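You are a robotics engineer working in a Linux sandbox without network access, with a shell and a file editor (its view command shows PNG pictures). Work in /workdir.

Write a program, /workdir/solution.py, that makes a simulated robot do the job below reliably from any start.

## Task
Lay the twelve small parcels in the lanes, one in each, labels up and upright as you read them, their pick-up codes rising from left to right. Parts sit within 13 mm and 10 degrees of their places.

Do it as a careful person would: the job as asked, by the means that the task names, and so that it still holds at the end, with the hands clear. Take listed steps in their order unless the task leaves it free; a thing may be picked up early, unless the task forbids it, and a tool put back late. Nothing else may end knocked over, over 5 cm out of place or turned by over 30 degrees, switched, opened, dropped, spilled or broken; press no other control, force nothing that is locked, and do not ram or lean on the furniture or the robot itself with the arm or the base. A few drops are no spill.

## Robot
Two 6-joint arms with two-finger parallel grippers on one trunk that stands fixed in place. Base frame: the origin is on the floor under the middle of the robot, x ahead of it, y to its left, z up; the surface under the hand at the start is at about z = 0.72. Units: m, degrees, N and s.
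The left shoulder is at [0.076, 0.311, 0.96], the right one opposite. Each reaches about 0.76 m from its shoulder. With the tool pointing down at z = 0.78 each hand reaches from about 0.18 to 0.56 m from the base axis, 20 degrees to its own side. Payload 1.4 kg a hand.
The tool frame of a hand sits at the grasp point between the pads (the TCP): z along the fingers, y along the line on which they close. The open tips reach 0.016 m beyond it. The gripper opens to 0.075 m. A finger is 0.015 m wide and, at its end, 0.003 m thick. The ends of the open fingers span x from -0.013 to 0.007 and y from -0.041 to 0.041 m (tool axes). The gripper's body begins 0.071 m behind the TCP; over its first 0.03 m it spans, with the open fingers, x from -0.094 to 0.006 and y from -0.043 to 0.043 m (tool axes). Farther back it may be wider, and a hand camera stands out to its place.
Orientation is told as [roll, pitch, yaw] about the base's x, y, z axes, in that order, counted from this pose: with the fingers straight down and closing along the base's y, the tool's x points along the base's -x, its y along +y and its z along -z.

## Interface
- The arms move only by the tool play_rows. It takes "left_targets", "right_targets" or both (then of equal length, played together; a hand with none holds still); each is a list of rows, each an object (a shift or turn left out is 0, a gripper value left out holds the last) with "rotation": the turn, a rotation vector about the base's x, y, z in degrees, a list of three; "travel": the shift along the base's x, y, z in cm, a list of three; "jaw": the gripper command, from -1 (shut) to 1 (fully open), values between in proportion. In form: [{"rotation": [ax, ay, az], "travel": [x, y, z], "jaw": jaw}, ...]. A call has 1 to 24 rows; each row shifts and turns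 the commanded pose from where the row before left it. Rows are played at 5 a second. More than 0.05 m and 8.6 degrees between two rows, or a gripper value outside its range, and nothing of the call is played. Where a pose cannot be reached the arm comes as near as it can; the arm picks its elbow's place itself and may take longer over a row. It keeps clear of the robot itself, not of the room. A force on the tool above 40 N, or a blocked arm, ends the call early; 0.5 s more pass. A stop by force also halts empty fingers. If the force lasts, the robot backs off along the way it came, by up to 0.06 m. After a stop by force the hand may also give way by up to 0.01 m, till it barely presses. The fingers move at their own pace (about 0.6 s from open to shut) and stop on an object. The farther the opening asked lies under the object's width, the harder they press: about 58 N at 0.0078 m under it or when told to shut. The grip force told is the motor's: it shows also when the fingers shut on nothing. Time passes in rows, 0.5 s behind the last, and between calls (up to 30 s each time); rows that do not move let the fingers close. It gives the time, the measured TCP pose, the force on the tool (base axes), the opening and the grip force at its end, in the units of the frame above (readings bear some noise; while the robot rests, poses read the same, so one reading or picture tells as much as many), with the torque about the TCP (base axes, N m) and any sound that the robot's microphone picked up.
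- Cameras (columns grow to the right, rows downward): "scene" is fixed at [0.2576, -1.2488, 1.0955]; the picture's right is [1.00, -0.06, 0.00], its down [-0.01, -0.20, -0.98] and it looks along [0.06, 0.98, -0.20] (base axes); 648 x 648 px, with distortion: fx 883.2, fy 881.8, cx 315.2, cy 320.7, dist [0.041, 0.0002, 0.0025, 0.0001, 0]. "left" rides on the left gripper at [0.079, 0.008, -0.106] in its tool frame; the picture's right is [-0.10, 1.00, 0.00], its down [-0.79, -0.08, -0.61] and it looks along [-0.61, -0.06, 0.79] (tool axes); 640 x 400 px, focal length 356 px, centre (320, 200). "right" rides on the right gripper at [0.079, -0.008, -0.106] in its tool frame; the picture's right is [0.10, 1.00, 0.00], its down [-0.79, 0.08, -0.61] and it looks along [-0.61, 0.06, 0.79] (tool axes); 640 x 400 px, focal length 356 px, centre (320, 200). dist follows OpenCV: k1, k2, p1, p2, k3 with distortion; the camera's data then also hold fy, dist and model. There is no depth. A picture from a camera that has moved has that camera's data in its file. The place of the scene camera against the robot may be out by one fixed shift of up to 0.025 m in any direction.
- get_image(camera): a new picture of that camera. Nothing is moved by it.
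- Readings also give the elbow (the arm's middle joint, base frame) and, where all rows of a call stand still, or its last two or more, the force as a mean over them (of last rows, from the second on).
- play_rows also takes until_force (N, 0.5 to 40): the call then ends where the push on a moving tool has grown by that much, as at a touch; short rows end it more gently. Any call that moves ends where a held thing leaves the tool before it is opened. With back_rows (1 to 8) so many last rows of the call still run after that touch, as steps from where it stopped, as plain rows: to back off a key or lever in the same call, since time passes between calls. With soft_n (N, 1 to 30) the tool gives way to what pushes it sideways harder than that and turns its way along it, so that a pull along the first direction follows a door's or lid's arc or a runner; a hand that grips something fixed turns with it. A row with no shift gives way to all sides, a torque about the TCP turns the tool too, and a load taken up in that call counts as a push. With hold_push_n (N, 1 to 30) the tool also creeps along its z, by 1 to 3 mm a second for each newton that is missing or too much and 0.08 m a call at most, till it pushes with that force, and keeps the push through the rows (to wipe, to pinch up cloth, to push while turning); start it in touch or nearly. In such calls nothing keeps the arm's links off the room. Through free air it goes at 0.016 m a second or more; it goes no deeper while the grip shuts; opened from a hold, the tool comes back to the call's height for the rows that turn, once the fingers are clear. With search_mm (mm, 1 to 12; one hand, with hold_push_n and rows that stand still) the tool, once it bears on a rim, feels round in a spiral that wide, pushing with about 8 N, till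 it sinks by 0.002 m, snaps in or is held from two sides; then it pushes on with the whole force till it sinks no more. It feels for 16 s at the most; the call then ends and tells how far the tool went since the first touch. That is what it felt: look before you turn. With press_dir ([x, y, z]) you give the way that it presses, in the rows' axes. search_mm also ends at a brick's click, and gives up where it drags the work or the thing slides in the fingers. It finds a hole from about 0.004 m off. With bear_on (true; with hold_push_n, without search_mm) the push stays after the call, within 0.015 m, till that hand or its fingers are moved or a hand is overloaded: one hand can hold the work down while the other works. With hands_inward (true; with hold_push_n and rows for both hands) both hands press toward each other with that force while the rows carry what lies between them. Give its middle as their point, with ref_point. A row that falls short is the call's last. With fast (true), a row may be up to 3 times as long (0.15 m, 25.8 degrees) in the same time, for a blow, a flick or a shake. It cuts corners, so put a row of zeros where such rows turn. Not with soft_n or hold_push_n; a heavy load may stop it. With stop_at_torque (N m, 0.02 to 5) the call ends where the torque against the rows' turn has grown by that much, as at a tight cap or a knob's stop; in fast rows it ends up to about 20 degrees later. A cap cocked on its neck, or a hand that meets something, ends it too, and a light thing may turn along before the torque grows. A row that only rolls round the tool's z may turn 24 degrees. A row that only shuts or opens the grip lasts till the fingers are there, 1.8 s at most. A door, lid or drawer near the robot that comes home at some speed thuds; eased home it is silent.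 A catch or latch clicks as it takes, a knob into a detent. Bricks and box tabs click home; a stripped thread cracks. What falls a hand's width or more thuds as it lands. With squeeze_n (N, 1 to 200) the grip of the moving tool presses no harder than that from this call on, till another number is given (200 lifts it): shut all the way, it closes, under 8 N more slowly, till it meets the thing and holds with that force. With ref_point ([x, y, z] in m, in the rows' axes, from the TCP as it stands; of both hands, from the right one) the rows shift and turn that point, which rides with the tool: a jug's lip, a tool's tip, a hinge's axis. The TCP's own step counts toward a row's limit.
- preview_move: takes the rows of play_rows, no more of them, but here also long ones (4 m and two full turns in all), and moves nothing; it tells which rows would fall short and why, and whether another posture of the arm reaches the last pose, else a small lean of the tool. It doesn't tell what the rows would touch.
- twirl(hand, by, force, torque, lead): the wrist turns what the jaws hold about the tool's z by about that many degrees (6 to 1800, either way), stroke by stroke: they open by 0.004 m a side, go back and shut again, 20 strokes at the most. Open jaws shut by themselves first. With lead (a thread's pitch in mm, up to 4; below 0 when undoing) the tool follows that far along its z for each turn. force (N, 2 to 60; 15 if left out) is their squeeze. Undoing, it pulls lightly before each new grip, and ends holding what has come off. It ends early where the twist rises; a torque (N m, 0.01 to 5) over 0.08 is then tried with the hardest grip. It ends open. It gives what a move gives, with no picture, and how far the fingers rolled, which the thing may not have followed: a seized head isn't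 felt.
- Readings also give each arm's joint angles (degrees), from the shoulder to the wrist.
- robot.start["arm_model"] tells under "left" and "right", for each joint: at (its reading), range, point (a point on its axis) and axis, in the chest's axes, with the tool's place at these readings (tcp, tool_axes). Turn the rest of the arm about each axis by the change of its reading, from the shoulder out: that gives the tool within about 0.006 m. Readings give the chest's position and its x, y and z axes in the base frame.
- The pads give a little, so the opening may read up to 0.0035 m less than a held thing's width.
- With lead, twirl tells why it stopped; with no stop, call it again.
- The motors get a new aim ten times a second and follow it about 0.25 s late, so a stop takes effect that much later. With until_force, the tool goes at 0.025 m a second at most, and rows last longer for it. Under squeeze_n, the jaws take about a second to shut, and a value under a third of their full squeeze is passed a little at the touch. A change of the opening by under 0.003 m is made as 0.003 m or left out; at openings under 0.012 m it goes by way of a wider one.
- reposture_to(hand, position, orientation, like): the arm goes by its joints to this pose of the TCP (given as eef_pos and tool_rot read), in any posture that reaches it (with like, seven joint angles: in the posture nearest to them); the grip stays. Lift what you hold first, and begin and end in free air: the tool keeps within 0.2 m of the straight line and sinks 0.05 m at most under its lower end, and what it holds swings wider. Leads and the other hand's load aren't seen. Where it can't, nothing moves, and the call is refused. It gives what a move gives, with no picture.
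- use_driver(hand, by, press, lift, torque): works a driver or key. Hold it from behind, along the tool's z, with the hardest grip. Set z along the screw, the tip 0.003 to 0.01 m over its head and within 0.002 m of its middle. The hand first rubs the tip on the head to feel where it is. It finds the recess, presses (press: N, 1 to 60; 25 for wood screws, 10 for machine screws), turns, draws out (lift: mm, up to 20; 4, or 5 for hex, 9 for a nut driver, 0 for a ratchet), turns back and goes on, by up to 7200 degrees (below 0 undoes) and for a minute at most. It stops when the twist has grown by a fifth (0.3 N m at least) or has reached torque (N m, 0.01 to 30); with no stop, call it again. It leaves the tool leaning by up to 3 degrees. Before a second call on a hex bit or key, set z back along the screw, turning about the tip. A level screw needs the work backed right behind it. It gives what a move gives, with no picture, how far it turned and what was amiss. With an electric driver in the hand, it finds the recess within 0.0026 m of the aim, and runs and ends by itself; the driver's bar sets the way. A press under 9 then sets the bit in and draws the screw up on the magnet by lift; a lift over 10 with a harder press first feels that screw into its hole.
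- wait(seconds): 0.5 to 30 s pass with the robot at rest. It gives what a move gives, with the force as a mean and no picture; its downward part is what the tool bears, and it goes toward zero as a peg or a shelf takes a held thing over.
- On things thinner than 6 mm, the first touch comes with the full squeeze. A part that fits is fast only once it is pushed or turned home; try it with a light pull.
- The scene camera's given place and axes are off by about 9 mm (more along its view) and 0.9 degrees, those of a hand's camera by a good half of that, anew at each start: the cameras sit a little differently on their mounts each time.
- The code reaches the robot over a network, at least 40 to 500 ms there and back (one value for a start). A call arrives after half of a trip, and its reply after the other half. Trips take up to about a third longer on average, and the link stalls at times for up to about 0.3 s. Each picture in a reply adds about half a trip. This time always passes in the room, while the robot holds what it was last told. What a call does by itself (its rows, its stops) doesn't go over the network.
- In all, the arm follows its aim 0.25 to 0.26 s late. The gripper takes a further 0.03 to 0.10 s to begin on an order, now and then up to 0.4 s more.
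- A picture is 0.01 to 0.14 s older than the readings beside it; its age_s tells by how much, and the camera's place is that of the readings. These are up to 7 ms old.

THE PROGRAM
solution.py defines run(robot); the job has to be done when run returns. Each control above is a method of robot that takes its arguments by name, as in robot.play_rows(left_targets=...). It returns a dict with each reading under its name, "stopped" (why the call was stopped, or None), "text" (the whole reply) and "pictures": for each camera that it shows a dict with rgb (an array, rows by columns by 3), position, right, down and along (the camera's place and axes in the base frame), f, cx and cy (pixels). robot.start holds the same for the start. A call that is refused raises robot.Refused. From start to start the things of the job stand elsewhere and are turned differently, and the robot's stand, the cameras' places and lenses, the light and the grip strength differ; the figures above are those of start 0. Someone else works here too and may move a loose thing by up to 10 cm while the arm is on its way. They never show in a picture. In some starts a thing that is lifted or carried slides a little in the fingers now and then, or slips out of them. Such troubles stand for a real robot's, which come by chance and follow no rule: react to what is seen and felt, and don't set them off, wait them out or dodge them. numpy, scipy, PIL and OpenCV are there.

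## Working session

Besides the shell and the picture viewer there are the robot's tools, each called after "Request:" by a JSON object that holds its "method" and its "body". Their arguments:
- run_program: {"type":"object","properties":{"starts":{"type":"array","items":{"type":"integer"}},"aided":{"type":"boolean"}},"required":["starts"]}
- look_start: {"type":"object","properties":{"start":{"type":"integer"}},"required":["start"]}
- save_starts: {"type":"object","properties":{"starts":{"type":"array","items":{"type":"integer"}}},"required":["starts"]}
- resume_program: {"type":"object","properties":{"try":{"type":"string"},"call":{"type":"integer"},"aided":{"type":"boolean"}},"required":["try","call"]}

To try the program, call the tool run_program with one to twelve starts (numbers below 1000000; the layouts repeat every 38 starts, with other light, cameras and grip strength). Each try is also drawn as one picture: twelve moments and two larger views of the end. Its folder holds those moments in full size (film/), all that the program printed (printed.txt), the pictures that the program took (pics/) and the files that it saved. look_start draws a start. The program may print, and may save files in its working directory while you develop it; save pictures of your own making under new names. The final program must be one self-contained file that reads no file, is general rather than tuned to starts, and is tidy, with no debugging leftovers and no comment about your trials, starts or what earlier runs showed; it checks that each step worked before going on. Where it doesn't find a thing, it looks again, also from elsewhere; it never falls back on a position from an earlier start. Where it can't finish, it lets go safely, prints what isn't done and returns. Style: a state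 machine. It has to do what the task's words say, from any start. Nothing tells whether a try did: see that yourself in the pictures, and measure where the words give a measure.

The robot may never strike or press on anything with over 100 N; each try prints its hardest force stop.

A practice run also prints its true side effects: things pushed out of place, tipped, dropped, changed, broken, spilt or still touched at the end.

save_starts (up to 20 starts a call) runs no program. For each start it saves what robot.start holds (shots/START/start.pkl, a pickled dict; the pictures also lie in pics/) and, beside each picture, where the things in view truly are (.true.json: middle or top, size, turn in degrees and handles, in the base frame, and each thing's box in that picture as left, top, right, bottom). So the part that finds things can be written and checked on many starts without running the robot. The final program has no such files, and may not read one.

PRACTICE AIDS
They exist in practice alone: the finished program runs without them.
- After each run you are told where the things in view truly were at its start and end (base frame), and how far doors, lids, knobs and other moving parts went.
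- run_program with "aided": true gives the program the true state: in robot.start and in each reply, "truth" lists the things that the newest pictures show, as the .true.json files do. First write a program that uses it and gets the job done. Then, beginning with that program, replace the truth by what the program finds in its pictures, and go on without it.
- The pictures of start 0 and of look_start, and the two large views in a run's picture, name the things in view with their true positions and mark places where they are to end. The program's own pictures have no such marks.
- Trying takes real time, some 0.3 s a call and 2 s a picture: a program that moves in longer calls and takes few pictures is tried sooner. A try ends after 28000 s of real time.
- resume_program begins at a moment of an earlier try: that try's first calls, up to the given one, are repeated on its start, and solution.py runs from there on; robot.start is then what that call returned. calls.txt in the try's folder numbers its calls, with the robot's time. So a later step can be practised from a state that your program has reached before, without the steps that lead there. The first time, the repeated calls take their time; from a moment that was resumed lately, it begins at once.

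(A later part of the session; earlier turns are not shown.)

View /workdir/runs/008_start24/film.png

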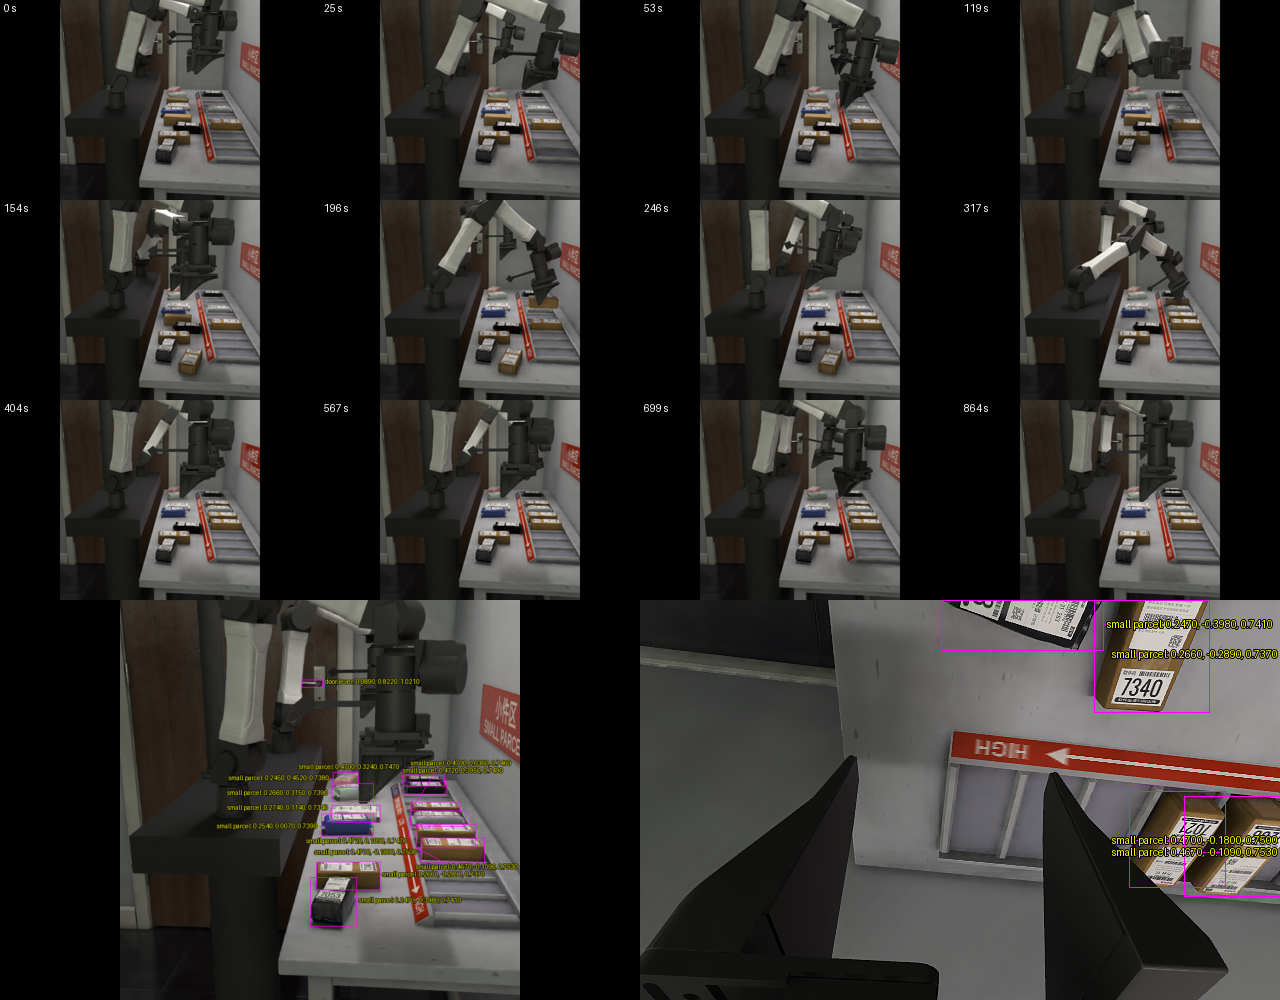

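```bash
cd /workdir && ls && wc -l src/*.py dev/*.py && cat src/00* 2>/dev/null; cat src/10_geometry.py src/20_calibration.py
```

```text
dev
pics
runs
shots
solution.py
src
start0
tmp
   140 src/10_geometry.py
   317 src/20_calibration.py
   224 src/30_labels.py
   150 src/35_parcels.py
    98 src/40_space.py
    92 src/45_arms.py
   134 src/50_planner.py
   325 src/60_job.py
    78 dev/base.py
     6 dev/build.py
    55 dev/collect.py
    29 dev/debug.py
    38 dev/errmodel.py
    28 dev/errmodel2.py
     7 dev/geom0.py
    25 dev/geom1.py
    27 dev/geom2.py
    24 dev/geom3.py
    43 dev/geom4.py
    20 dev/kin0.py
    35 dev/lib.py
    69 dev/sfm.py
    18 dev/t_cal.py
    22 dev/t_cover.py
    21 dev/t_cover2.py
    13 dev/t_cover3.py
    19 dev/t_dbg.py
    14 dev/t_find.py
    13 dev/t_front.py
    36 dev/t_glyph.py
    23 dev/t_glyph2.py
    12 dev/t_lab.py
    28 dev/t_plan.py
    12 dev/t_spot.py
    16 dev/t_tip.py
    20 dev/t_tip2.py
    31 dev/truecam.py
  2262 total
import collections
import enum
import functools
import itertools
import math
from dataclasses import dataclass

import cv2
import numpy as np
from scipy.spatial.transform import Rotation

# ----------------------------------------------------------------------------
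# Geometry. Poses are 4 x 4 matrices; lengths are in metres, angles in degrees.
#
# Table frame:  origin on the table top under the middle of the rack, x away
#               from the robot, y to the left, z up.
# Hand frame:   at the grasp point; z up the fingers, y the closing line, the
#               camera on the -x side.
# Parcel frame: at its middle; z out of the labelled face, x to the head of
#               the writing.
# ----------------------------------------------------------------------------

SIDE = {"left": 1, "right": -1}
TABLE_HEIGHT = 0.72
TABLE_FRONT, TABLE_END, WALL = -0.2956, 0.549, 0.125

LANES = 12
LANE_PITCH = 0.072
LANE_FLOOR = 0.012
RACK_END = 0.438
RACK_FRONT, RACK_BACK = -0.094, 0.073
DIVIDER_TOP, DIVIDER_HALF = 0.020, 0.0036
SIGN_FOOT, SIGN_HEAD = (-0.0930, 0.0020), (-0.0730, 0.0170)  # x, z of the sloped strip
SIGN_RED = (-0.438, 0.307)                                   # y span of its red part


def shift(x=0.0, y=0.0, z=0.0):
    pose = np.eye(4)
    pose[:3, 3] = x, y, z
    return pose


def turn(axis, degrees):
    i, j = {"x": (1, 2), "y": (2, 0), "z": (0, 1)}[axis]
    c, s = math.cos(math.radians(degrees)), math.sin(math.radians(degrees))
    pose = np.eye(4)
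    pose[i, i], pose[i, j], pose[j, i], pose[j, j] = c, -s, s, c
    return pose


def nudge(six):
    """The pose of a shift and a rotation vector."""
    pose = shift(*six[:3])
    pose[:3, :3] = cv2.Rodrigues(np.radians(six[3:6]))[0]
    return pose


def inverse(pose):
    back = np.eye(4)
    back[:3, :3] = pose[:3, :3].T
    back[:3, 3] = -pose[:3, :3].T @ pose[:3, 3]
    return back


def apply(pose, points):
    """Points under one pose, or a list of points under each of many poses."""
    origin = pose[:3, 3] if pose.ndim == 2 else pose[..., None, :3, 3]
    return np.asarray(points) @ pose[..., :3, :3].swapaxes(-1, -2) + origin


def between(start, end):
    """The shift and the rotation vector from one pose to another, in their common frame."""
    twist = Rotation.from_matrix(end[:3, :3] @ start[:3, :3].T).as_rotvec(degrees=True)
    return np.r_[end[:3, 3] - start[:3, 3], twist]


def moved(pose, six):
    """The counterpart of `between`."""
    out = nudge(six) @ pose
    out[:3, 3] = pose[:3, 3] + six[:3]
    return out


def apart(a, b):
    """The distance and the angle between two poses."""
    six = between(a, b)
    return np.linalg.norm(six[:3]), np.linalg.norm(six[3:])


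def heading(pose):
    return math.degrees(math.atan2(pose[1, 0], pose[0, 0]))


def wrap(degrees):
    return (degrees + 180.0) % 360.0 - 180.0


def lane_y(lane):
    return ((LANES - 1) / 2 - lane) * LANE_PITCH


# ----------------------------------------------------------------------------
# Arm kinematics, in the frame of the arm's own shoulder
# ----------------------------------------------------------------------------

SHOULDER = {hand: shift(0.06, 0.3 * side, 0.96) for hand, side in SIDE.items()}
JOINT_LOW = np.array([-148.0, -88.0, 22.0, -88.0, -88.0, -118.0])
JOINT_HIGH = np.array([148.0, 118.0, 175.0, 88.0, 88.0, 118.0])
SHOULDER_OUT, UPPER_ARM, FOREARM, ELBOW_CRANK, WRIST = 0.02, 0.264, 0.245, 0.06, 0.074
WRIST_IN_HAND = np.array([0.044, 0.0, 0.1663])


def forward(q):
    return (turn("z", q[0]) @ shift(x=SHOULDER_OUT) @ turn("y", q[1]) @ shift(z=UPPER_ARM)
            @ turn("y", q[2] - 90) @ shift(FOREARM, 0, ELBOW_CRANK) @ turn("y", q[3] - 90)
            @ shift(z=-WRIST) @ turn("x", q[4]) @ turn("z", q[5]) @ shift(*-WRIST_IN_HAND))


def joints_for(poses):
    """The joint angles for one pose of the hand or many; beyond its reach the arm is stretched."""
    x, y, z = np.moveaxis(poses[..., :3, :3] @ WRIST_IN_HAND + poses[..., :3, 3], -1, 0)
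    swing = np.arctan2(y, x)
    cos, sin = np.cos(swing)[..., None], np.sin(swing)[..., None]
    ahead = cos * poses[..., 0, :3] + sin * poses[..., 1, :3]
    aside = cos * poses[..., 1, :3] - sin * poses[..., 0, :3]
    pitch = np.arctan2(ahead[..., 2], poses[..., 2, 2])
    out = np.hypot(x, y) - SHOULDER_OUT + WRIST * np.sin(pitch)
    up = z + WRIST * np.cos(pitch)
    forearm = math.hypot(FOREARM, ELBOW_CRANK)
    bend = np.arccos(np.clip((out ** 2 + up ** 2 - UPPER_ARM ** 2 - forearm ** 2)
                             / (2 * UPPER_ARM * forearm), -1, 1))
    lift = np.arctan2(out, up) - np.arctan2(forearm * np.sin(bend), UPPER_ARM + forearm * np.cos(bend))
    elbow = bend + math.atan2(ELBOW_CRANK, FOREARM)
    return np.degrees(np.stack([swing, lift, elbow, pitch + math.pi - lift - elbow,
                                np.arcsin(np.clip(-aside[..., 2], -1, 1)),
                                np.arctan2(aside[..., 0], aside[..., 1])], axis=-1))


def joint_room(q):
    return np.minimum(q - JOINT_LOW, JOINT_HIGH - q).min(axis=-1)
# ----------------------------------------------------------------------------
# Pictures from the hand cameras
# ----------------------------------------------------------------------------

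def camera_mount(side):
    along = np.array([0.609, -0.0598 * side, -0.7909])
    right = np.array([0.0975 * side, 0.9952, 0.0])
    mount = shift(-0.0798, 0.0078 * side, 0.1066)
    mount[:3, :3] = Rotation.from_matrix(np.c_[right, np.cross(along, right), along]).as_matrix()
    return mount


CAMERA_MOUNT = {hand: camera_mount(side) for hand, side in SIDE.items()}

# Corners of the left finger, y counted from its pad.
FINGER = np.array([[-0.007, 0.0, -0.016], [0.007, 0.0, -0.016], [-0.007, 0.003, -0.016],
                   [-0.007, 0.0, 0.070], [0.060, 0.0, 0.060], [0.094, 0.0, 0.070],
                   [-0.007, 0.028, 0.055], [0.060, 0.028, 0.060]])
FINGERTIP = np.array([-0.005, 0.0017, -0.016])
GRIPPER_ROW = 318  # below this row a picture shows the gripper's body


class View:
    """A picture and the true pose of the camera that took it."""

    def __init__(self, hand, picture, gap):
        self.hand, self.gap, self.rgb = hand, gap, picture["rgb"]
        self.lens = np.array([[picture["f"], 0, picture["cx"] - 0.5],
                              [0, picture["f"], picture["cy"] - 0.5], [0, 0, 1]])
        told = shift(*picture["position"])
        told[:3, :3] = Rotation.from_matrix(
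            np.c_[picture["right"], picture["down"], picture["along"]]).as_matrix()
        self.joints = joints_for(inverse(SHOULDER[hand]) @ told @ inverse(CAMERA_MOUNT[hand]))
        self.slack = np.zeros(6)
        self.pose = self.colour = self.grey = self.labels = None

    def place(self, calibration):
        self.pose = calibration.camera_pose(self)

    def hide_gripper(self, mount, margin):
        """Prepares the colour and grey pictures, with NaN where the gripper is seen."""
        hidden = np.zeros(self.rgb.shape[:2], np.uint8)
        hidden[GRIPPER_ROW:] = 1
        for side in (1, -1):
            corners = (FINGER + [0, self.gap / 2, 0]) * [1, side, 1]
            outline = cv2.convexHull(self.pixels(corners, mount).astype(np.int32))
            cv2.fillConvexPoly(hidden, outline, 1)
            cv2.polylines(hidden, [outline], True, 1, 2 * margin)
        self.colour = self.rgb.astype(np.float32)
        self.colour[hidden > 0] = np.nan
        self.grey = self.colour.mean(axis=2)

    @property
    def eye(self):
        return self.pose[:3, 3]

    def pixels(self, points, pose=None):
        """Where points are seen; with `pose`, points of the frame in which the camera has it."""
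        local = apply(inverse(self.pose if pose is None else pose), points) @ self.lens.T
        return np.where(local[..., 2:] > 0.02, local[..., :2] / np.maximum(local[..., 2:], 0.02), -9)

    def rays(self, pixels):
        return np.c_[pixels, np.ones(len(pixels))] @ np.linalg.inv(self.lens).T @ self.pose[:3, :3].T

    def sample(self, image, points):
        """The values of one of this view's images at a two-dimensional array of points."""
        return cv2.remap(image, self.pixels(points).astype(np.float32), None, cv2.INTER_LINEAR,
                         borderValue=(np.nan,) * 3)

    def red(self):
        """1 where the red of the rack's strip is seen, 0 elsewhere, NaN on the gripper."""
        colour = cv2.GaussianBlur(self.colour, (3, 3), 0)
        share = (colour[..., 0] - colour[..., 1]) / (colour.sum(axis=2) + 20)
        return np.where(np.isnan(share), np.nan, share > 0.26).astype(np.float32)


# ----------------------------------------------------------------------------
# Calibration: the rack's known edges tell where the arms truly are
# ----------------------------------------------------------------------------

class Calibration:
    """Maps between what the motors read and true poses in the table frame.

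    Its values are the rack's x, y and turn before the robot and, for each arm,
    the shoulder's pose (6), five joint zeros, the sag of two wrist joints and
    the camera's seat on its mount (6).
    """

    ARM_GUESS = np.r_[np.zeros(4), -0.5, 0.0, 1.1, -0.5, np.zeros(3), -1.2, -0.8, np.zeros(6)]
    ARM_SPREAD = np.r_[[0.01] * 3, [1.5] * 3, 0.7, 0.7, 2.5, 2.5, 4.0, 0.5, 0.7,
                       0.004, 0.004, 0.006, [0.5] * 3]
    VIEW_SPREAD = np.r_[[0.0004] * 3, [0.08] * 3]

    def __init__(self, rack_x=0.0, rack_y=0.0):
        self.guess = np.r_[rack_x, rack_y, 0.0, self.ARM_GUESS, self.ARM_GUESS]
        self.spread = np.r_[0.05, 0.08, 3.0, self.ARM_SPREAD, self.ARM_SPREAD]
        self.adopt(self.guess.copy())

    def adopt(self, values):
        self.values = values
        self.arm = dict(zip(SIDE, values[3:].reshape(2, -1)))
        self.base = turn("z", -values[2]) @ shift(-values[0], -values[1], -TABLE_HEIGHT)
        self.shoulder = {hand: self.base @ SHOULDER[hand] @ nudge(self.arm[hand][:6]) for hand in SIDE}
        self.from_table = {hand: inverse(pose) for hand, pose in self.shoulder.items()}

    def mount(self, hand):
        return moved(CAMERA_MOUNT[hand], self.arm[hand][13:])

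    def joint_error(self, hand, q):
        arm, pitch = self.arm[hand], np.radians(q[..., 1:4].sum(axis=-1) - 180)
        error = np.zeros_like(q) + np.r_[0.0, arm[6:11]]
        error[..., 3] += arm[11] * np.sin(pitch)
        error[..., 4] += arm[12] * np.sin(np.radians(q[..., 4])) * np.cos(pitch)
        return error

    def hand_pose(self, hand, q):
        return self.shoulder[hand] @ forward(q + self.joint_error(hand, q))

    def camera_pose(self, view):
        return moved(self.hand_pose(view.hand, view.joints) @ self.mount(view.hand), view.slack)

    def joints(self, hand, pose):
        """The readings of the joints at which the hand truly has this pose."""
        q = joints_for(self.from_table[hand] @ pose)
        return q - self.joint_error(hand, q - self.joint_error(hand, q))

    def fit(self, views):
        """Fits all values to the views, from coarse to fine; tells whether they agree."""
        stages = [(strip_sides, 0.060, 12.0), (strip_sides, 0.020, 3.0), (strip_outline, 0.020, 3.0),
                  (rack_edges, 0.016, 2.0), (rack_edges, 0.006, 1.0), (rack_edges, 0.003, 0.6)]
        tips = fingertips(views)
        for view in views:
            view.hide_gripper(self.mount(view.hand), 22)
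            view.place(self)
        for finder, reach, scatter in stages:
            sightings = [finder(view, reach) for view in views]
            for softness in (6.0, 3.0, 1.5, 1.0, 1.0):
                misses = self.improve(views, sightings, tips, scatter * softness)
        return all(sum((abs(miss) < 1.0).sum() for view, miss in zip(views, misses)
                       if view.hand == hand) > 300 for hand in SIDE)

    def improve(self, views, sightings, tips, scatter):
        """One robust Gauss-Newton step; returns each view's misses in pixels."""
        count = len(self.values)
        spread = np.r_[self.spread, np.tile(self.VIEW_SPREAD, len(views))]
        offset = np.r_[self.values - self.guess, np.ravel([view.slack for view in views])]
        normal, gradient = np.eye(len(spread)), offset / spread
        slopes = self.slopes(lambda: [between(view.pose, self.camera_pose(view)) for view in views])
        misses = []
        for index, (view, (points, alongs, pixels)) in enumerate(zip(views, sightings)):
            rays = view.rays(pixels)
            rays *= view.lens[0, 0] / np.linalg.norm(rays, axis=1, keepdims=True)
            planes = np.cross(points - view.eye, alongs)
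            lengths = np.linalg.norm(planes, axis=1, keepdims=True)
            miss = (rays * planes / lengths).sum(axis=1)
            by_pose = np.c_[np.cross(rays, alongs), np.radians(np.cross(rays, planes))] / lengths
            slope = np.zeros((len(miss), len(spread)))
            slope[:, :count] = by_pose @ slopes[index]
            slope[:, count + 6 * index:count + 6 * index + 6] = by_pose * self.VIEW_SPREAD
            weight = 0.5 / scatter ** 2 / (1 + (miss / scatter) ** 2) ** 2
            normal += slope.T @ (slope * weight[:, None])
            gradient += slope.T @ (miss * weight)
            misses.append(miss)
        miss = self.tip_misses(tips)
        slope = self.slopes(lambda: self.tip_misses(tips) - miss)
        weight = 1 / (1 + (miss / scatter / 3) ** 2) ** 2
        normal[:count, :count] += slope.T @ (slope * weight[:, None])
        gradient[:count] += slope.T @ (miss * weight)
        step = -np.linalg.solve(normal, gradient) * spread
        self.adopt(self.values + step[:count])
        for view, slack in zip(views, step[count:].reshape(-1, 6)):
            view.slack += slack
            view.place(self)
        return misses

    def slopes(self, change):
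        """How a result changes when each value changes by its spread; values on the last axis."""
        values, columns = self.values, []
        for step in 1e-3 * np.diag(self.spread):
            self.adopt(values + step)
            columns.append(np.array(change()) / 1e-3)
        self.adopt(values)
        return np.stack(columns, axis=-1)

    def tip_misses(self, tips):
        return np.ravel([view.pixels(point, self.mount(view.hand)) - pixel
                         for view, point, pixel in tips])


def fingertips(views):
    """Finds the fingertips, which stay dark while the scene changes: (view, point, pixel) each."""
    tips = []
    for hand, wide in itertools.product(SIDE, (False, True)):
        alike = [view for view in views if view.hand == hand and (view.gap > 0.07) == wide]
        if len(alike) < 2:
            continue
        brightest = np.max([view.rgb[:220].mean(axis=2) for view in alike], axis=0)
        _, blobs = cv2.connectedComponents((brightest < 0.5 * np.median(brightest)).astype(np.uint8))
        pixels = []
        for blob in np.flatnonzero(np.bincount(blobs[-1])[1:] > 15) + 1:
            rows, columns = np.nonzero(blobs == blob)
            pixels.append((columns[rows < rows[0] + 3].mean(), rows[0] - 0.5))
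        if len(pixels) == 2:
            tips += [(alike[0], (FINGERTIP + [0, alike[0].gap / 2, 0]) * [1, side, 1], pixel)
                     for side, pixel in zip((-1, 1), sorted(pixels))]
    return tips


X_AXIS, Y_AXIS, Z_AXIS = np.eye(3)
SIGN_SLOPE = np.array([SIGN_HEAD[0] - SIGN_FOOT[0], 0, SIGN_HEAD[1] - SIGN_FOOT[1]])
SIGN_SLOPE /= np.linalg.norm(SIGN_SLOPE)
SCAN_STEP = 0.0005


def scan(view, image, points, along, across, reach):
    """Profiles of an image across an edge at the given points, and the offsets they cover."""
    offsets = np.arange(-round(reach / SCAN_STEP), round(reach / SCAN_STEP) + 1) * SCAN_STEP
    lines = points[:, None] + offsets[:, None] * across
    profiles = np.mean([view.sample(image, lines + aside * along)
                        for aside in (-0.002, -0.001, 0, 0.001, 0.002)], axis=0)
    return profiles, offsets


def sighting(view, points, along, across, offsets, found):
    """Points of an edge, its direction there and the pixels at which it was seen."""
    seen = view.pixels(points + offsets[:, None] * across)
    return points[found], np.tile(along, (found.sum(), 1)), seen[found]


def together(parts):
    return tuple(np.concatenate(column) for column in zip(*parts))


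def red_border(view, red, points, along, outward, reach, blank):
    """Where the red ends going outward, if a stretch without red is in view beyond."""
    profiles, offsets = scan(view, red, points, along, outward, reach + blank)
    last = profiles.shape[1] - 1 - np.argmax(profiles[:, ::-1] > 0.5, axis=1)
    beyond = last[:, None] + np.arange(1, round(blank / SCAN_STEP))
    padded = np.pad(profiles, ((0, 0), (0, beyond.shape[1] + 1)), constant_values=np.nan)
    found = ~np.isnan(np.take_along_axis(padded, beyond, axis=1)).any(axis=1)
    return sighting(view, points, along, outward, offsets[last], found)


def strip_line(x_z, ys):
    return np.c_[np.full(len(ys), x_z[0]), ys, np.full(len(ys), x_z[1])]


def strip_sides(view, reach):
    red, ys = view.red(), np.arange(SIGN_RED[0], SIGN_RED[1], 0.015)
    return together([
        red_border(view, red, strip_line(SIGN_FOOT, ys), Y_AXIS, -SIGN_SLOPE, reach, 0.006),
        red_border(view, red, strip_line(SIGN_HEAD, ys), Y_AXIS, SIGN_SLOPE, reach, 0.006)])


def strip_outline(view, reach):
    red, parts = view.red(), [strip_sides(view, reach)]
    for y, outward in zip(SIGN_RED, (-Y_AXIS, Y_AXIS)):
        points = strip_line(SIGN_FOOT, [y]) + np.linspace(0.005, 0.020, 8)[:, None] * SIGN_SLOPE
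        parts.append(red_border(view, red, points, SIGN_SLOPE, outward, 0.12, 0.035))
    return together(parts)


def brightness_edge(view, image, points, along, across, reach, half_width=None):
    """Finds a rise in brightness along `across`, or a bright bar of the given half width."""
    bar = round((half_width or 0) / SCAN_STEP)
    profiles, offsets = scan(view, image, points, along, across, reach + (bar + 5) * SCAN_STEP)
    level = np.log(profiles + 15)
    rise = sum(level[:, 4 + k:level.shape[1] - 4 + k] - level[:, 4 - k:level.shape[1] - 4 - k]
               for k in (1, 2, 3)) / 3
    if bar:
        up, down = np.maximum(rise[:, :-2 * bar], 0), np.maximum(-rise[:, 2 * bar:], 0)
        rise = np.sqrt(up * down)
    offsets = offsets[4 + bar:len(offsets) - 4 - bar]
    found = ~np.isnan(rise).any(axis=1)
    rise = np.nan_to_num(rise)
    peak = np.argmax(rise[:, 1:-1], axis=1) + 1
    before, top, after = (rise[np.arange(len(rise)), peak + k] for k in (-1, 0, 1))
    found &= (top > 0.025) & (top > before) & (top > after)
    fine = (before - after) / np.minimum(2 * (before + after - 2 * top), -1e-6)
    return sighting(view, points, along, across, offsets[peak] + fine * SCAN_STEP, found)


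def rack_edges(view, reach):
    green = np.ascontiguousarray(view.colour[..., 1])
    ys = np.arange(-RACK_END + 0.01, RACK_END, 0.015)
    bars = np.array([[x, lane_y(lane - 0.5), DIVIDER_TOP] for lane in range(LANES + 1)
                     for x in np.arange(-0.052, 0.05, 0.012)])
    bars = bars[abs(bars[:, 1] - view.eye[1]) < 0.8 * view.eye[2]]
    front = strip_line((TABLE_FRONT, 0), np.arange(-TABLE_END + 0.02, TABLE_END, 0.015))
    parts = [brightness_edge(view, green, front, Y_AXIS, X_AXIS, reach)]
    if len(bars):
        parts.append(brightness_edge(view, green, bars, X_AXIS, Y_AXIS, reach, DIVIDER_HALF))
    if reach > 0.004:
        return together(parts + [strip_outline(view, reach)])
    for x_z, outward in ((SIGN_FOOT, -SIGN_SLOPE), (SIGN_HEAD, SIGN_SLOPE)):
        parts.append(brightness_edge(view, green, strip_line(x_z, ys), Y_AXIS, outward, reach))
    return together(parts)


def locate_rack(views):
    """The rack's rough x and y before the robot from one view of each hand, or None."""
    strips = {}
    for view in views:
        view.place(Calibration())
        view.hide_gripper(CAMERA_MOUNT[view.hand], 0)
        rays = view.rays(np.argwhere(view.red() > 0.5)[:, ::-1])
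        rays = rays[rays[:, 2] < -0.3]
        points = view.eye + rays * ((SIGN_HEAD[1] / 2 - view.eye[2]) / rays[:, 2:])
        if len(points) < 300:
            return None
        nearest = np.percentile(points[:, 0], 10)
        strips[view.hand] = points[points[:, 0] < nearest + 0.09]
    x = np.mean([np.median(points[:, 0]) for points in strips.values()])
    ends = np.percentile(strips["left"][:, 1], 99.5) + np.percentile(strips["right"][:, 1], 0.5)
    return x - (SIGN_FOOT[0] + SIGN_HEAD[0]) / 2, (ends - sum(SIGN_RED)) / 2
```

```bash
cd /workdir && cat src/30_labels.py src/35_parcels.py
```

```text
# ----------------------------------------------------------------------------
# Code labels: a model of their print, and finding, reading and following them.
# A label's frame lies at its middle and is turned like its parcel's.
# ----------------------------------------------------------------------------

def arc(u, v, half_width, half_height, start, end):
    angles = np.radians(np.linspace(start, end, 16))
    return list(zip(u + half_width * np.cos(angles), v + half_height * np.sin(angles)))


# For each digit its width and its pen strokes, in millimetres from its middle.
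DIGITS = [
    (9.15, [arc(0.1, 3.9, 2.7, 2.8, 0, 180) + arc(0.1, -3.7, 2.7, 2.8, 180, 360) + [(2.8, 3.9)]]),
    (6.65, [[(-2.1, 5.4), (0.8, 6.7), (0.8, -6.5)]]),
    (8.65, [arc(0.2, 3.9, 2.7, 2.8, 185, -30) + [(-2.4, -5.8), (-2.4, -6.5), (3.0, -6.5)]]),
    (8.50, [arc(0.0, 3.8, 2.6, 2.9, 175, -100), arc(0.0, -3.0, 2.7, 3.6, 100, -175)]),
    (8.75, [[(1.5, -6.5), (1.5, 6.7), (1.0, 6.7), (-3.2, -2.4), (3.2, -2.4)]]),
    (8.60, [[(2.5, 6.7), (-2.0, 6.7), (-2.3, 0.2)], arc(0.1, -2.4, 2.8, 4.2, 140, -170)]),
    (8.85, [arc(0.3, 4.0, 2.7, 2.7, 10, 180) + arc(0.3, -2.8, 2.7, 3.8, 180, 540)]),
    (6.80, [[(-2.4, 6.7), (2.2, 6.7), (-0.9, -6.5)]]),
    (8.80, [arc(0.0, 3.7, 2.6, 3.0, 0, 360), arc(0.0, -3.0, 2.8, 3.6, 0, 360)]),
    (8.85, [arc(-0.2, -3.8, 2.7, 2.7, 190, 360) + arc(-0.2, 3.0, 2.7, 3.8, 0, 360)])]
CODE_LENGTH = 4
PEN = 1.55
FINE = 10           # drawing points to the millimetre
LABEL_SIZE = (42, 29)
DIGIT_ROWS = slice(6, 23)
PATCH_STEP = 0.0005


def plane_grid(columns, rows, step):
    """Points of the plane z = 0, laid out like a picture whose top is toward +x."""
    across, down = np.meshgrid(np.arange(columns) - (columns - 1) / 2, np.arange(rows) - (rows - 1) / 2)
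    return np.dstack([-down, -across, 0 * down]) * step


def drawn(points):
    return np.round((np.array(points) * [1, -1] + np.array(LABEL_SIZE) / 2) * FINE).astype(np.int32)


def draw_digit(sheet, digit, u):
    for stroke in DIGITS[digit][1]:
        cv2.polylines(sheet, [drawn(np.add(stroke, [u, 0]))], False, 0.0, round(PEN * FINE))


def digit_places(digits):
    widths = np.array([width for width, _ in DIGITS])[digits]
    return widths.cumsum(axis=-1) - widths / 2 - widths.sum(axis=-1, keepdims=True) / 2


def standard(patch):
    return (patch - patch.mean()) / (patch.std() + 1e-6)


def reduced(sheet, step, blur):
    size = tuple(round(side * 0.001 / step) for side in LABEL_SIZE)
    return cv2.resize(cv2.GaussianBlur(sheet, (0, 0), blur * FINE), size, interpolation=cv2.INTER_AREA)


@functools.cache
def label_print(code, step=PATCH_STEP):
    """The look of a label with these digits, or, for None, of any label."""
    sheet = np.ones((LABEL_SIZE[1] * FINE, LABEL_SIZE[0] * FINE), np.float32)
    cv2.rectangle(sheet, *drawn([(-19.2, 13.2), (-9.2, 10.0)]), 0.6, -1)
    cv2.rectangle(sheet, *drawn([(-6.5, 13.3), (18.9, 9.9)]), 0.45, -1)
    cv2.line(sheet, *drawn([(-17.2, -11.2), (17.2, -11.2)]), 0.0, round(4.1 * FINE))
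    cv2.rectangle(sheet, *drawn([(-16.0, -10.1), (16.0, -12.3)]), 0.5, -1)
    if code is None:
        cv2.rectangle(sheet, *drawn([(-15.5, 7.5), (15.5, -7.3)]), 0.6, -1)
    else:
        for digit, u in zip(code, digit_places(list(code))):
            draw_digit(sheet, digit, u)
    return standard(reduced(sheet, step, 0.8))


@functools.cache
def code_book():
    """All codes, and for each the ink of its digits at one point to the millimetre."""
    codes = np.array(list(itertools.product(range(10), repeat=CODE_LENGTH)))
    places = np.round(digit_places(codes) * 4).astype(int)
    ink = np.zeros((len(codes), DIGIT_ROWS.stop - DIGIT_ROWS.start, LABEL_SIZE[0]), np.float32)
    for digit, place in set(zip(codes.ravel(), places.ravel())):
        sheet = np.ones((LABEL_SIZE[1] * FINE, LABEL_SIZE[0] * FINE), np.float32)
        draw_digit(sheet, digit, place / 4)
        ink[((codes == digit) & (places == place)).any(axis=1)] += reduced(sheet, 0.001, 0.8)[DIGIT_ROWS]
    ink = ink[:, :, 2:-2].reshape(len(codes), -1)
    ink -= ink.mean(axis=1, keepdims=True)
    return codes, ink / np.linalg.norm(ink, axis=1, keepdims=True)


LABEL_GRID = plane_grid(2 * LABEL_SIZE[0], 2 * LABEL_SIZE[1], PATCH_STEP)
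LEAST_DETAIL = 1.7  # cosine of the slant over the distance, below which print is too coarse
LYING = np.array([0.005, 0.005, 0.008, 3.0, 3.0, 8.0])  # how far a lying label may be from a guess


def label_patch(view, pose, detail=LEAST_DETAIL):
    """The label's area as a view shows it, or None if it is not plainly in view."""
    eye = apply(inverse(pose), view.eye)
    if eye[2] < detail * (eye @ eye):
        return None
    patch = view.sample(view.grey, apply(pose, LABEL_GRID))
    return None if np.isnan(patch).any() else standard(cv2.GaussianBlur(patch, (0, 0), 0.8))


def align_label(views, code, guess, spread=LYING, rounds=8):
    """Fits a label's pose to the views; returns it and each view's likeness, up to 1."""
    model, points = label_print(code), LABEL_GRID.reshape(-1, 3)
    offset, likeness = np.zeros(6), np.zeros(len(views))
    for _ in range(rounds):
        pose = guess @ nudge(offset * spread)
        normal, gradient = np.eye(6), offset.copy()
        for index, view in enumerate(views):
            patch = label_patch(view, pose)
            likeness[index] = 0.0 if patch is None else (patch * model).mean()
            if likeness[index] <= 0:
                continue
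            down, across = (slope.ravel() for slope in np.gradient(patch + model, 2 * PATCH_STEP))
            sight = points - apply(inverse(pose), view.eye)
            by_shift = np.c_[-down, -across, (down * sight[:, 0] + across * sight[:, 1]) / sight[:, 2]]
            slope = np.c_[by_shift, np.radians(np.cross(points, by_shift))] * spread
            weight = 0.02 * likeness[index] ** 2 / (1.05 - likeness[index])
            normal += weight * slope.T @ slope
            gradient += weight * slope.T @ (patch - model).ravel()
        offset -= np.linalg.solve(normal, gradient)
    return pose, likeness


def read_label(views, guess, spread=LYING):
    """Reads a label; returns its code, its pose and the views' likenesses."""
    pose, _ = align_label(views, None, guess, spread, rounds=6)
    readings = {}
    for _ in range(2):
        patches = [patch for view in views if (patch := label_patch(view, pose)) is not None]
        if not patches:
            break
        digits = cv2.resize(np.mean(patches, axis=0), LABEL_SIZE, interpolation=cv2.INTER_AREA)
        codes, ink = code_book()
        for code in map(tuple, codes[np.argsort(-ink @ digits[DIGIT_ROWS, 2:-2].ravel())[:2]].tolist()):
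            if code not in readings:
                readings[code] = code, *align_label(views, code, pose, spread, rounds=6)
        best = max(readings.values(), key=lambda reading: (reading[2] ** 4).sum())
        pose = best[1]
    return best if readings else (None, pose, np.zeros(len(views)))


def turned_matches(plan, model, least):
    """Peaks of a plan view's likeness with a model at any turn: (row, column, turn), best first."""
    size = int(math.hypot(*model.shape)) | 1
    padded = np.zeros((size, size, 2), np.float32)
    top, left = (size - model.shape[0]) // 2, (size - model.shape[1]) // 2
    padded[top:top + model.shape[0], left:left + model.shape[1]] = np.dstack([model, 1 + 0 * model])
    known = np.nan_to_num(plan, nan=np.nanmedian(plan))
    scores = np.zeros((36, *plan.shape), np.float32)
    for index in range(18):
        spin = cv2.getRotationMatrix2D((size // 2, size // 2), 10.0 * index, 1)
        pattern, area = cv2.split(cv2.warpAffine(padded, spin, (size, size)))
        pattern = (pattern - area * pattern.sum() / area.sum()) / area.sum()
        mean, square = (cv2.filter2D(image, -1, area / area.sum()) for image in (known, known ** 2))
        contrast = np.sqrt(np.maximum(square - mean ** 2, 0) + (0.05 * mean) ** 2 + 1e-3)
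        scores[index] = cv2.filter2D(known, -1, pattern) / contrast
        scores[index + 18] = cv2.filter2D(known, -1, pattern[::-1, ::-1]) / contrast
    around = np.array([cv2.dilate(score, np.ones((5, 5))) for score in scores])
    around = np.maximum(around, np.maximum(np.roll(around, 1, axis=0), np.roll(around, -1, axis=0)))
    turns, rows, columns = np.nonzero((scores == around) & (scores > least) & ~np.isnan(plan))
    return np.c_[rows, columns, 10 * turns][np.argsort(-scores[turns, rows, columns])]


RECOGNISED = 0.74
DIGIT_GRID = plane_grid(*LABEL_SIZE, 0.001)[DIGIT_ROWS, 2:-2].reshape(-1, 3)
SEARCH_STEP = 0.0014


def spot_labels(view, plane, size):
    """The labels in one view within `size` round a plane's origin: (likeness, code, pose) each."""
    grid = plane_grid(round(size[1] / SEARCH_STEP), round(size[0] / SEARCH_STEP), SEARCH_STEP)
    plan = view.sample(cv2.GaussianBlur(view.grey, (0, 0), 0.6), apply(plane, grid))
    sight = apply(inverse(plane), view.eye) - grid
    plan[sight[..., 2] < LEAST_DETAIL * (sight ** 2).sum(axis=2)] = np.nan
    rows, columns = np.nonzero(~np.isnan(plan))
    if len(rows) < 2000:
        return []
    window = np.s_[rows.min():rows.max(), columns.min():columns.max()]
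    matches = turned_matches(cv2.GaussianBlur(plan[window], (0, 0), 0.6),
                             standard(label_print(None, SEARCH_STEP)[1:-1, 1:-1]), 0.4)
    guesses = [plane @ shift(*grid[window][row, column]) @ turn("z", angle) @ shift(y=aside)
               for row, column, angle in matches[:400] for aside in (-0.001, 0.001)]
    if not guesses:
        return []
    digits = view.sample(view.grey, np.array([apply(guess, DIGIT_GRID) for guess in guesses]))
    digits = np.nan_to_num([standard(row) for row in digits]) / math.sqrt(len(DIGIT_GRID))
    promise = (digits @ code_book()[1].T).max(axis=1)
    found = []
    for index in np.argsort(-promise)[:16]:
        if promise[index] > 0.5 and all(apart(guesses[index], pose)[0] > 0.03 for *_, pose in found):
            code, pose, likeness = read_label([view], guesses[index])
            if likeness[0] > RECOGNISED:
                found.append((likeness[0], code, pose))
    return found


def fuse_label(views, first, code, pose):
    """Settles a label seen in one view with all others; returns code, pose and the agreeing views."""
    sight = (pose[:3, 3] - first.eye) / (pose[2, 3] - first.eye[2])
    others = [view for view in views if view is not first and label_patch(view, pose) is not None]
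    depths = [shift(*sight * rise) @ pose for rise in np.arange(-0.012, 0.0125, 0.0015)]
    best = max(depths, key=lambda guess: (align_label(others, code, guess, rounds=1)[1] ** 3).sum())
    best, likeness = align_label([first] + others, code, best)
    agreeing = [view for view, like in zip([first] + others, likeness) if like > 0.6]
    if len(agreeing) < 2:
        return code, pose, [first]
    return *read_label(agreeing, best)[:2], agreeing


def follow_label(view, code, guess, spread):
    """Looks for a known label near a guess; returns its pose, or None."""
    plan = view.sample(view.grey, apply(guess, plane_grid(81, 71, 0.001)))
    if np.isnan(plan).mean() > 0.7:
        return None
    for row, column, angle in turned_matches(plan, label_print(code, 0.001), 0.4)[:2]:
        start = guess @ shift(*plane_grid(81, 71, 0.001)[row, column]) @ turn("z", angle)
        pose, likeness = align_label([view], code, start, spread)
        if likeness[0] > RECOGNISED:
            return pose
    return None
# ----------------------------------------------------------------------------
# Parcels
# ----------------------------------------------------------------------------

MAILER_SIZE = (0.124, 0.056)   # length and width of the largest
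CARTON_SIZE = (0.116, 0.052, 0.036)
MAILER_LABEL = 0.0265          # from a mailer's middle to its code label
CARTON_LABEL = 0.0205          # from a carton's foot to its code label
ROUNDING = 0.0014              # how far a carton's round edges lie inside its box's outline
CORNERS = np.array(list(itertools.product((-0.5, 0.5), repeat=3)))


def floor_at(x, y):
    return LANE_FLOOR if -0.066 < x < 0.066 and abs(y) < RACK_END else 0.0


@dataclass(eq=False)
class Parcel:
    pose: np.ndarray
    size: np.ndarray
    carton: bool
    code: tuple = None
    sightings: int = 0

    @property
    def face_up(self):
        return self.pose[2, 2] > 0.8

    @property
    def label(self):
        """The label's pose on the parcel."""
        back = self.size[0] / 2 - CARTON_LABEL if self.carton else MAILER_LABEL
        return shift(-back, 0, self.size[2] / 2)

    @property
    def seat(self):
        return shift(z=-self.size[2] / 2) @ levelled(self.pose)

    def covers(self, points, margin):
        return (abs(apply(inverse(self.pose), points))[..., :2] < self.size[:2] / 2 + margin).all(axis=-1)


def brown(view):
    """1 where a view shows brown card, 0 elsewhere, NaN on the gripper."""
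    level = np.log(cv2.GaussianBlur(view.colour, (3, 3), 0) + 4)
    warm, yellow = level[..., 0] - level[..., 1], level[..., 1] - level[..., 2]
    warm, yellow = warm - np.nanmedian(warm), yellow - np.nanmedian(yellow)
    card = (yellow > 0.25) & (warm > 0.1) & (warm < 0.15 + yellow)
    return np.where(np.isnan(warm), np.nan, card).astype(np.float32)


def outline_edges(view, pose, size):
    """The edges of a box that form its outline in a view: middle in box units, axis, way out."""
    eye = apply(inverse(pose), view.eye)
    for axis, first, second in ((0, 1, 2), (1, 2, 0), (2, 0, 1)):
        for signs in itertools.product((-1, 1), repeat=2):
            facing = [sign * eye[k] > size[k] / 2 for sign, k in zip(signs, (first, second))]
            if facing[0] != facing[1]:
                middle = np.zeros(3)
                middle[[first, second]] = np.array(signs) / 2
                outward = np.cross(np.eye(3)[axis], eye - middle * size)
                yield middle, axis, outward / np.linalg.norm(outward) * np.sign(outward @ middle)


def fit_box(masks, pose, size, size_spread):
    """Fits a lying box to its silhouettes {view: mask}; returns pose, size and the share that fits."""
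    guess, spread = np.r_[pose[:2, 3], 0.0, size], np.r_[0.02, 0.02, 20.0, [size_spread] * 3]
    floor, lie, values = pose[2, 3] - size[2] / 2, shift(*-pose[:3, 3]) @ pose, guess.copy()
    for reach in (0.014, 0.010, 0.007, 0.005, 0.004, 0.004):
        size = values[3:]
        pose = shift(*values[:2], floor + size[2] / 2) @ turn("z", values[2]) @ lie
        slopes, misses, tried = [np.zeros((0, 6))], [[]], 0
        for view, mask in masks.items():
            for middle, axis, outward in outline_edges(view, pose, size):
                count = round(size[axis] / 0.006)
                units = middle + np.linspace(-0.4, 0.4, count)[:, None] * np.eye(3)[axis]
                points, way = apply(pose, units * size), pose[:3, :3] @ outward
                profiles, offsets = scan(view, mask, points, pose[:3, axis], way, reach + 0.002)
                drops = profiles[:, :-8] - profiles[:, 8:]
                seen = ~np.isnan(drops).any(axis=1)
                found = seen & (np.nan_to_num(drops).max(axis=1) > 0.6)
                weights = np.maximum(drops[found], 0) ** 4
                misses.append(weights @ offsets[4:-4] / weights.sum(axis=1) + ROUNDING)
                swing = np.radians(np.cross(points - pose[:3, 3], way)[:, 2])
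                slopes.append(np.c_[np.tile(way[:2], (count, 1)), swing,
                                    units * outward + [0, 0, way[2] / 2]][found] * spread)
                tried += seen.sum()
        slope, miss = np.concatenate(slopes), np.concatenate(misses)
        step = np.zeros(6)
        for scatter in (reach, reach / 2, reach / 4):
            weight = 1 / (scatter * (1 + ((miss - slope @ step) / scatter) ** 2)) ** 2 / 4
            step = np.linalg.solve(np.eye(6) + slope.T @ (slope * weight[:, None]),
                                   slope.T @ (miss * weight) - (values - guess) / spread)
        values = values + step * spread
    return pose, size, (abs(miss) < 0.002).sum() / max(tried, 25)


VOTE_STEP = 0.004
VOTE_GRID = plane_grid(290, 120, VOTE_STEP) + [-0.088, 0, 0.022]


def spot_cartons(masks, known):
    """The cartons in the masks {view: brown} that are none of the known parcels."""
    votes = np.array([view.sample(mask, VOTE_GRID) for view, mask in masks.items()])
    plan = np.nansum(votes, axis=0) / np.maximum((~np.isnan(votes)).sum(axis=0), 1)
    plan[(VOTE_GRID[..., 0] < TABLE_FRONT) | (abs(VOTE_GRID[..., 1]) > TABLE_END)] = 0
    for parcel in known:
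        plan[parcel.covers(VOTE_GRID, 0.008)] = 0
    model = np.pad(np.ones([round(side / VOTE_STEP) for side in CARTON_SIZE[:2]]), 3)
    cartons = []
    for row, column, angle in turned_matches(plan.astype(np.float32), standard(model), 0.45):
        x, y, _ = VOTE_GRID[row, column]
        if any(parcel.covers([x, y, 0.02], 0.015) for parcel in known + cartons):
            continue
        guess = shift(x, y, floor_at(x, y) + CARTON_SIZE[2] / 2) @ turn("z", angle) @ turn("x", 180)
        pose, size, share = fit_box(masks, guess, np.array(CARTON_SIZE), 0.006)
        if share > 0.4 and size[0] > 0.1:
            cartons.append(Parcel(pose, size, carton=True))
    return cartons


def levelled(pose):
    return shift(*pose[:3, 3]) @ turn("z", heading(pose))


def labelled_parcel(masks, code, label):
    """The parcel that carries a label; masks holds the brown of the views that show it."""
    label = levelled(label)
    beside = apply(label, plane_grid(30, 4, 0.001) + [0.0215, 0, 0])
    carton = np.nanmean([view.sample(mask, beside) for view, mask in masks.items()]) > 0.4
    middle = apply(label, [0.03, 0, 0])
    size = np.r_[CARTON_SIZE[:2] if carton else MAILER_SIZE, middle[2] - floor_at(*middle[:2])]
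    parcel = Parcel(label, size, carton, code)
    parcel.pose = label @ inverse(parcel.label)
    return parcel


def find_parcels(views):
    masks = {view: brown(view) for view in views}
    for view in views:
        if view.labels is None:
            view.labels = spot_labels(view, shift(-0.088, 0, 0.041), (0.44, 1.14))
    sightings = [(*sighting, view) for view in views for sighting in view.labels]
    parcels = []
    for _, code, pose, view in sorted(sightings, key=lambda sighting: -sighting[0]):
        if not any(parcel.covers(pose[:3, 3], 0.0) for parcel in parcels):
            code, pose, agreeing = fuse_label(views, view, code, pose)
            parcels.append(labelled_parcel({view: masks[view] for view in agreeing}, code, pose))
            parcels[-1].sightings = len(agreeing)
    return parcels + spot_cartons(masks, parcels)
```

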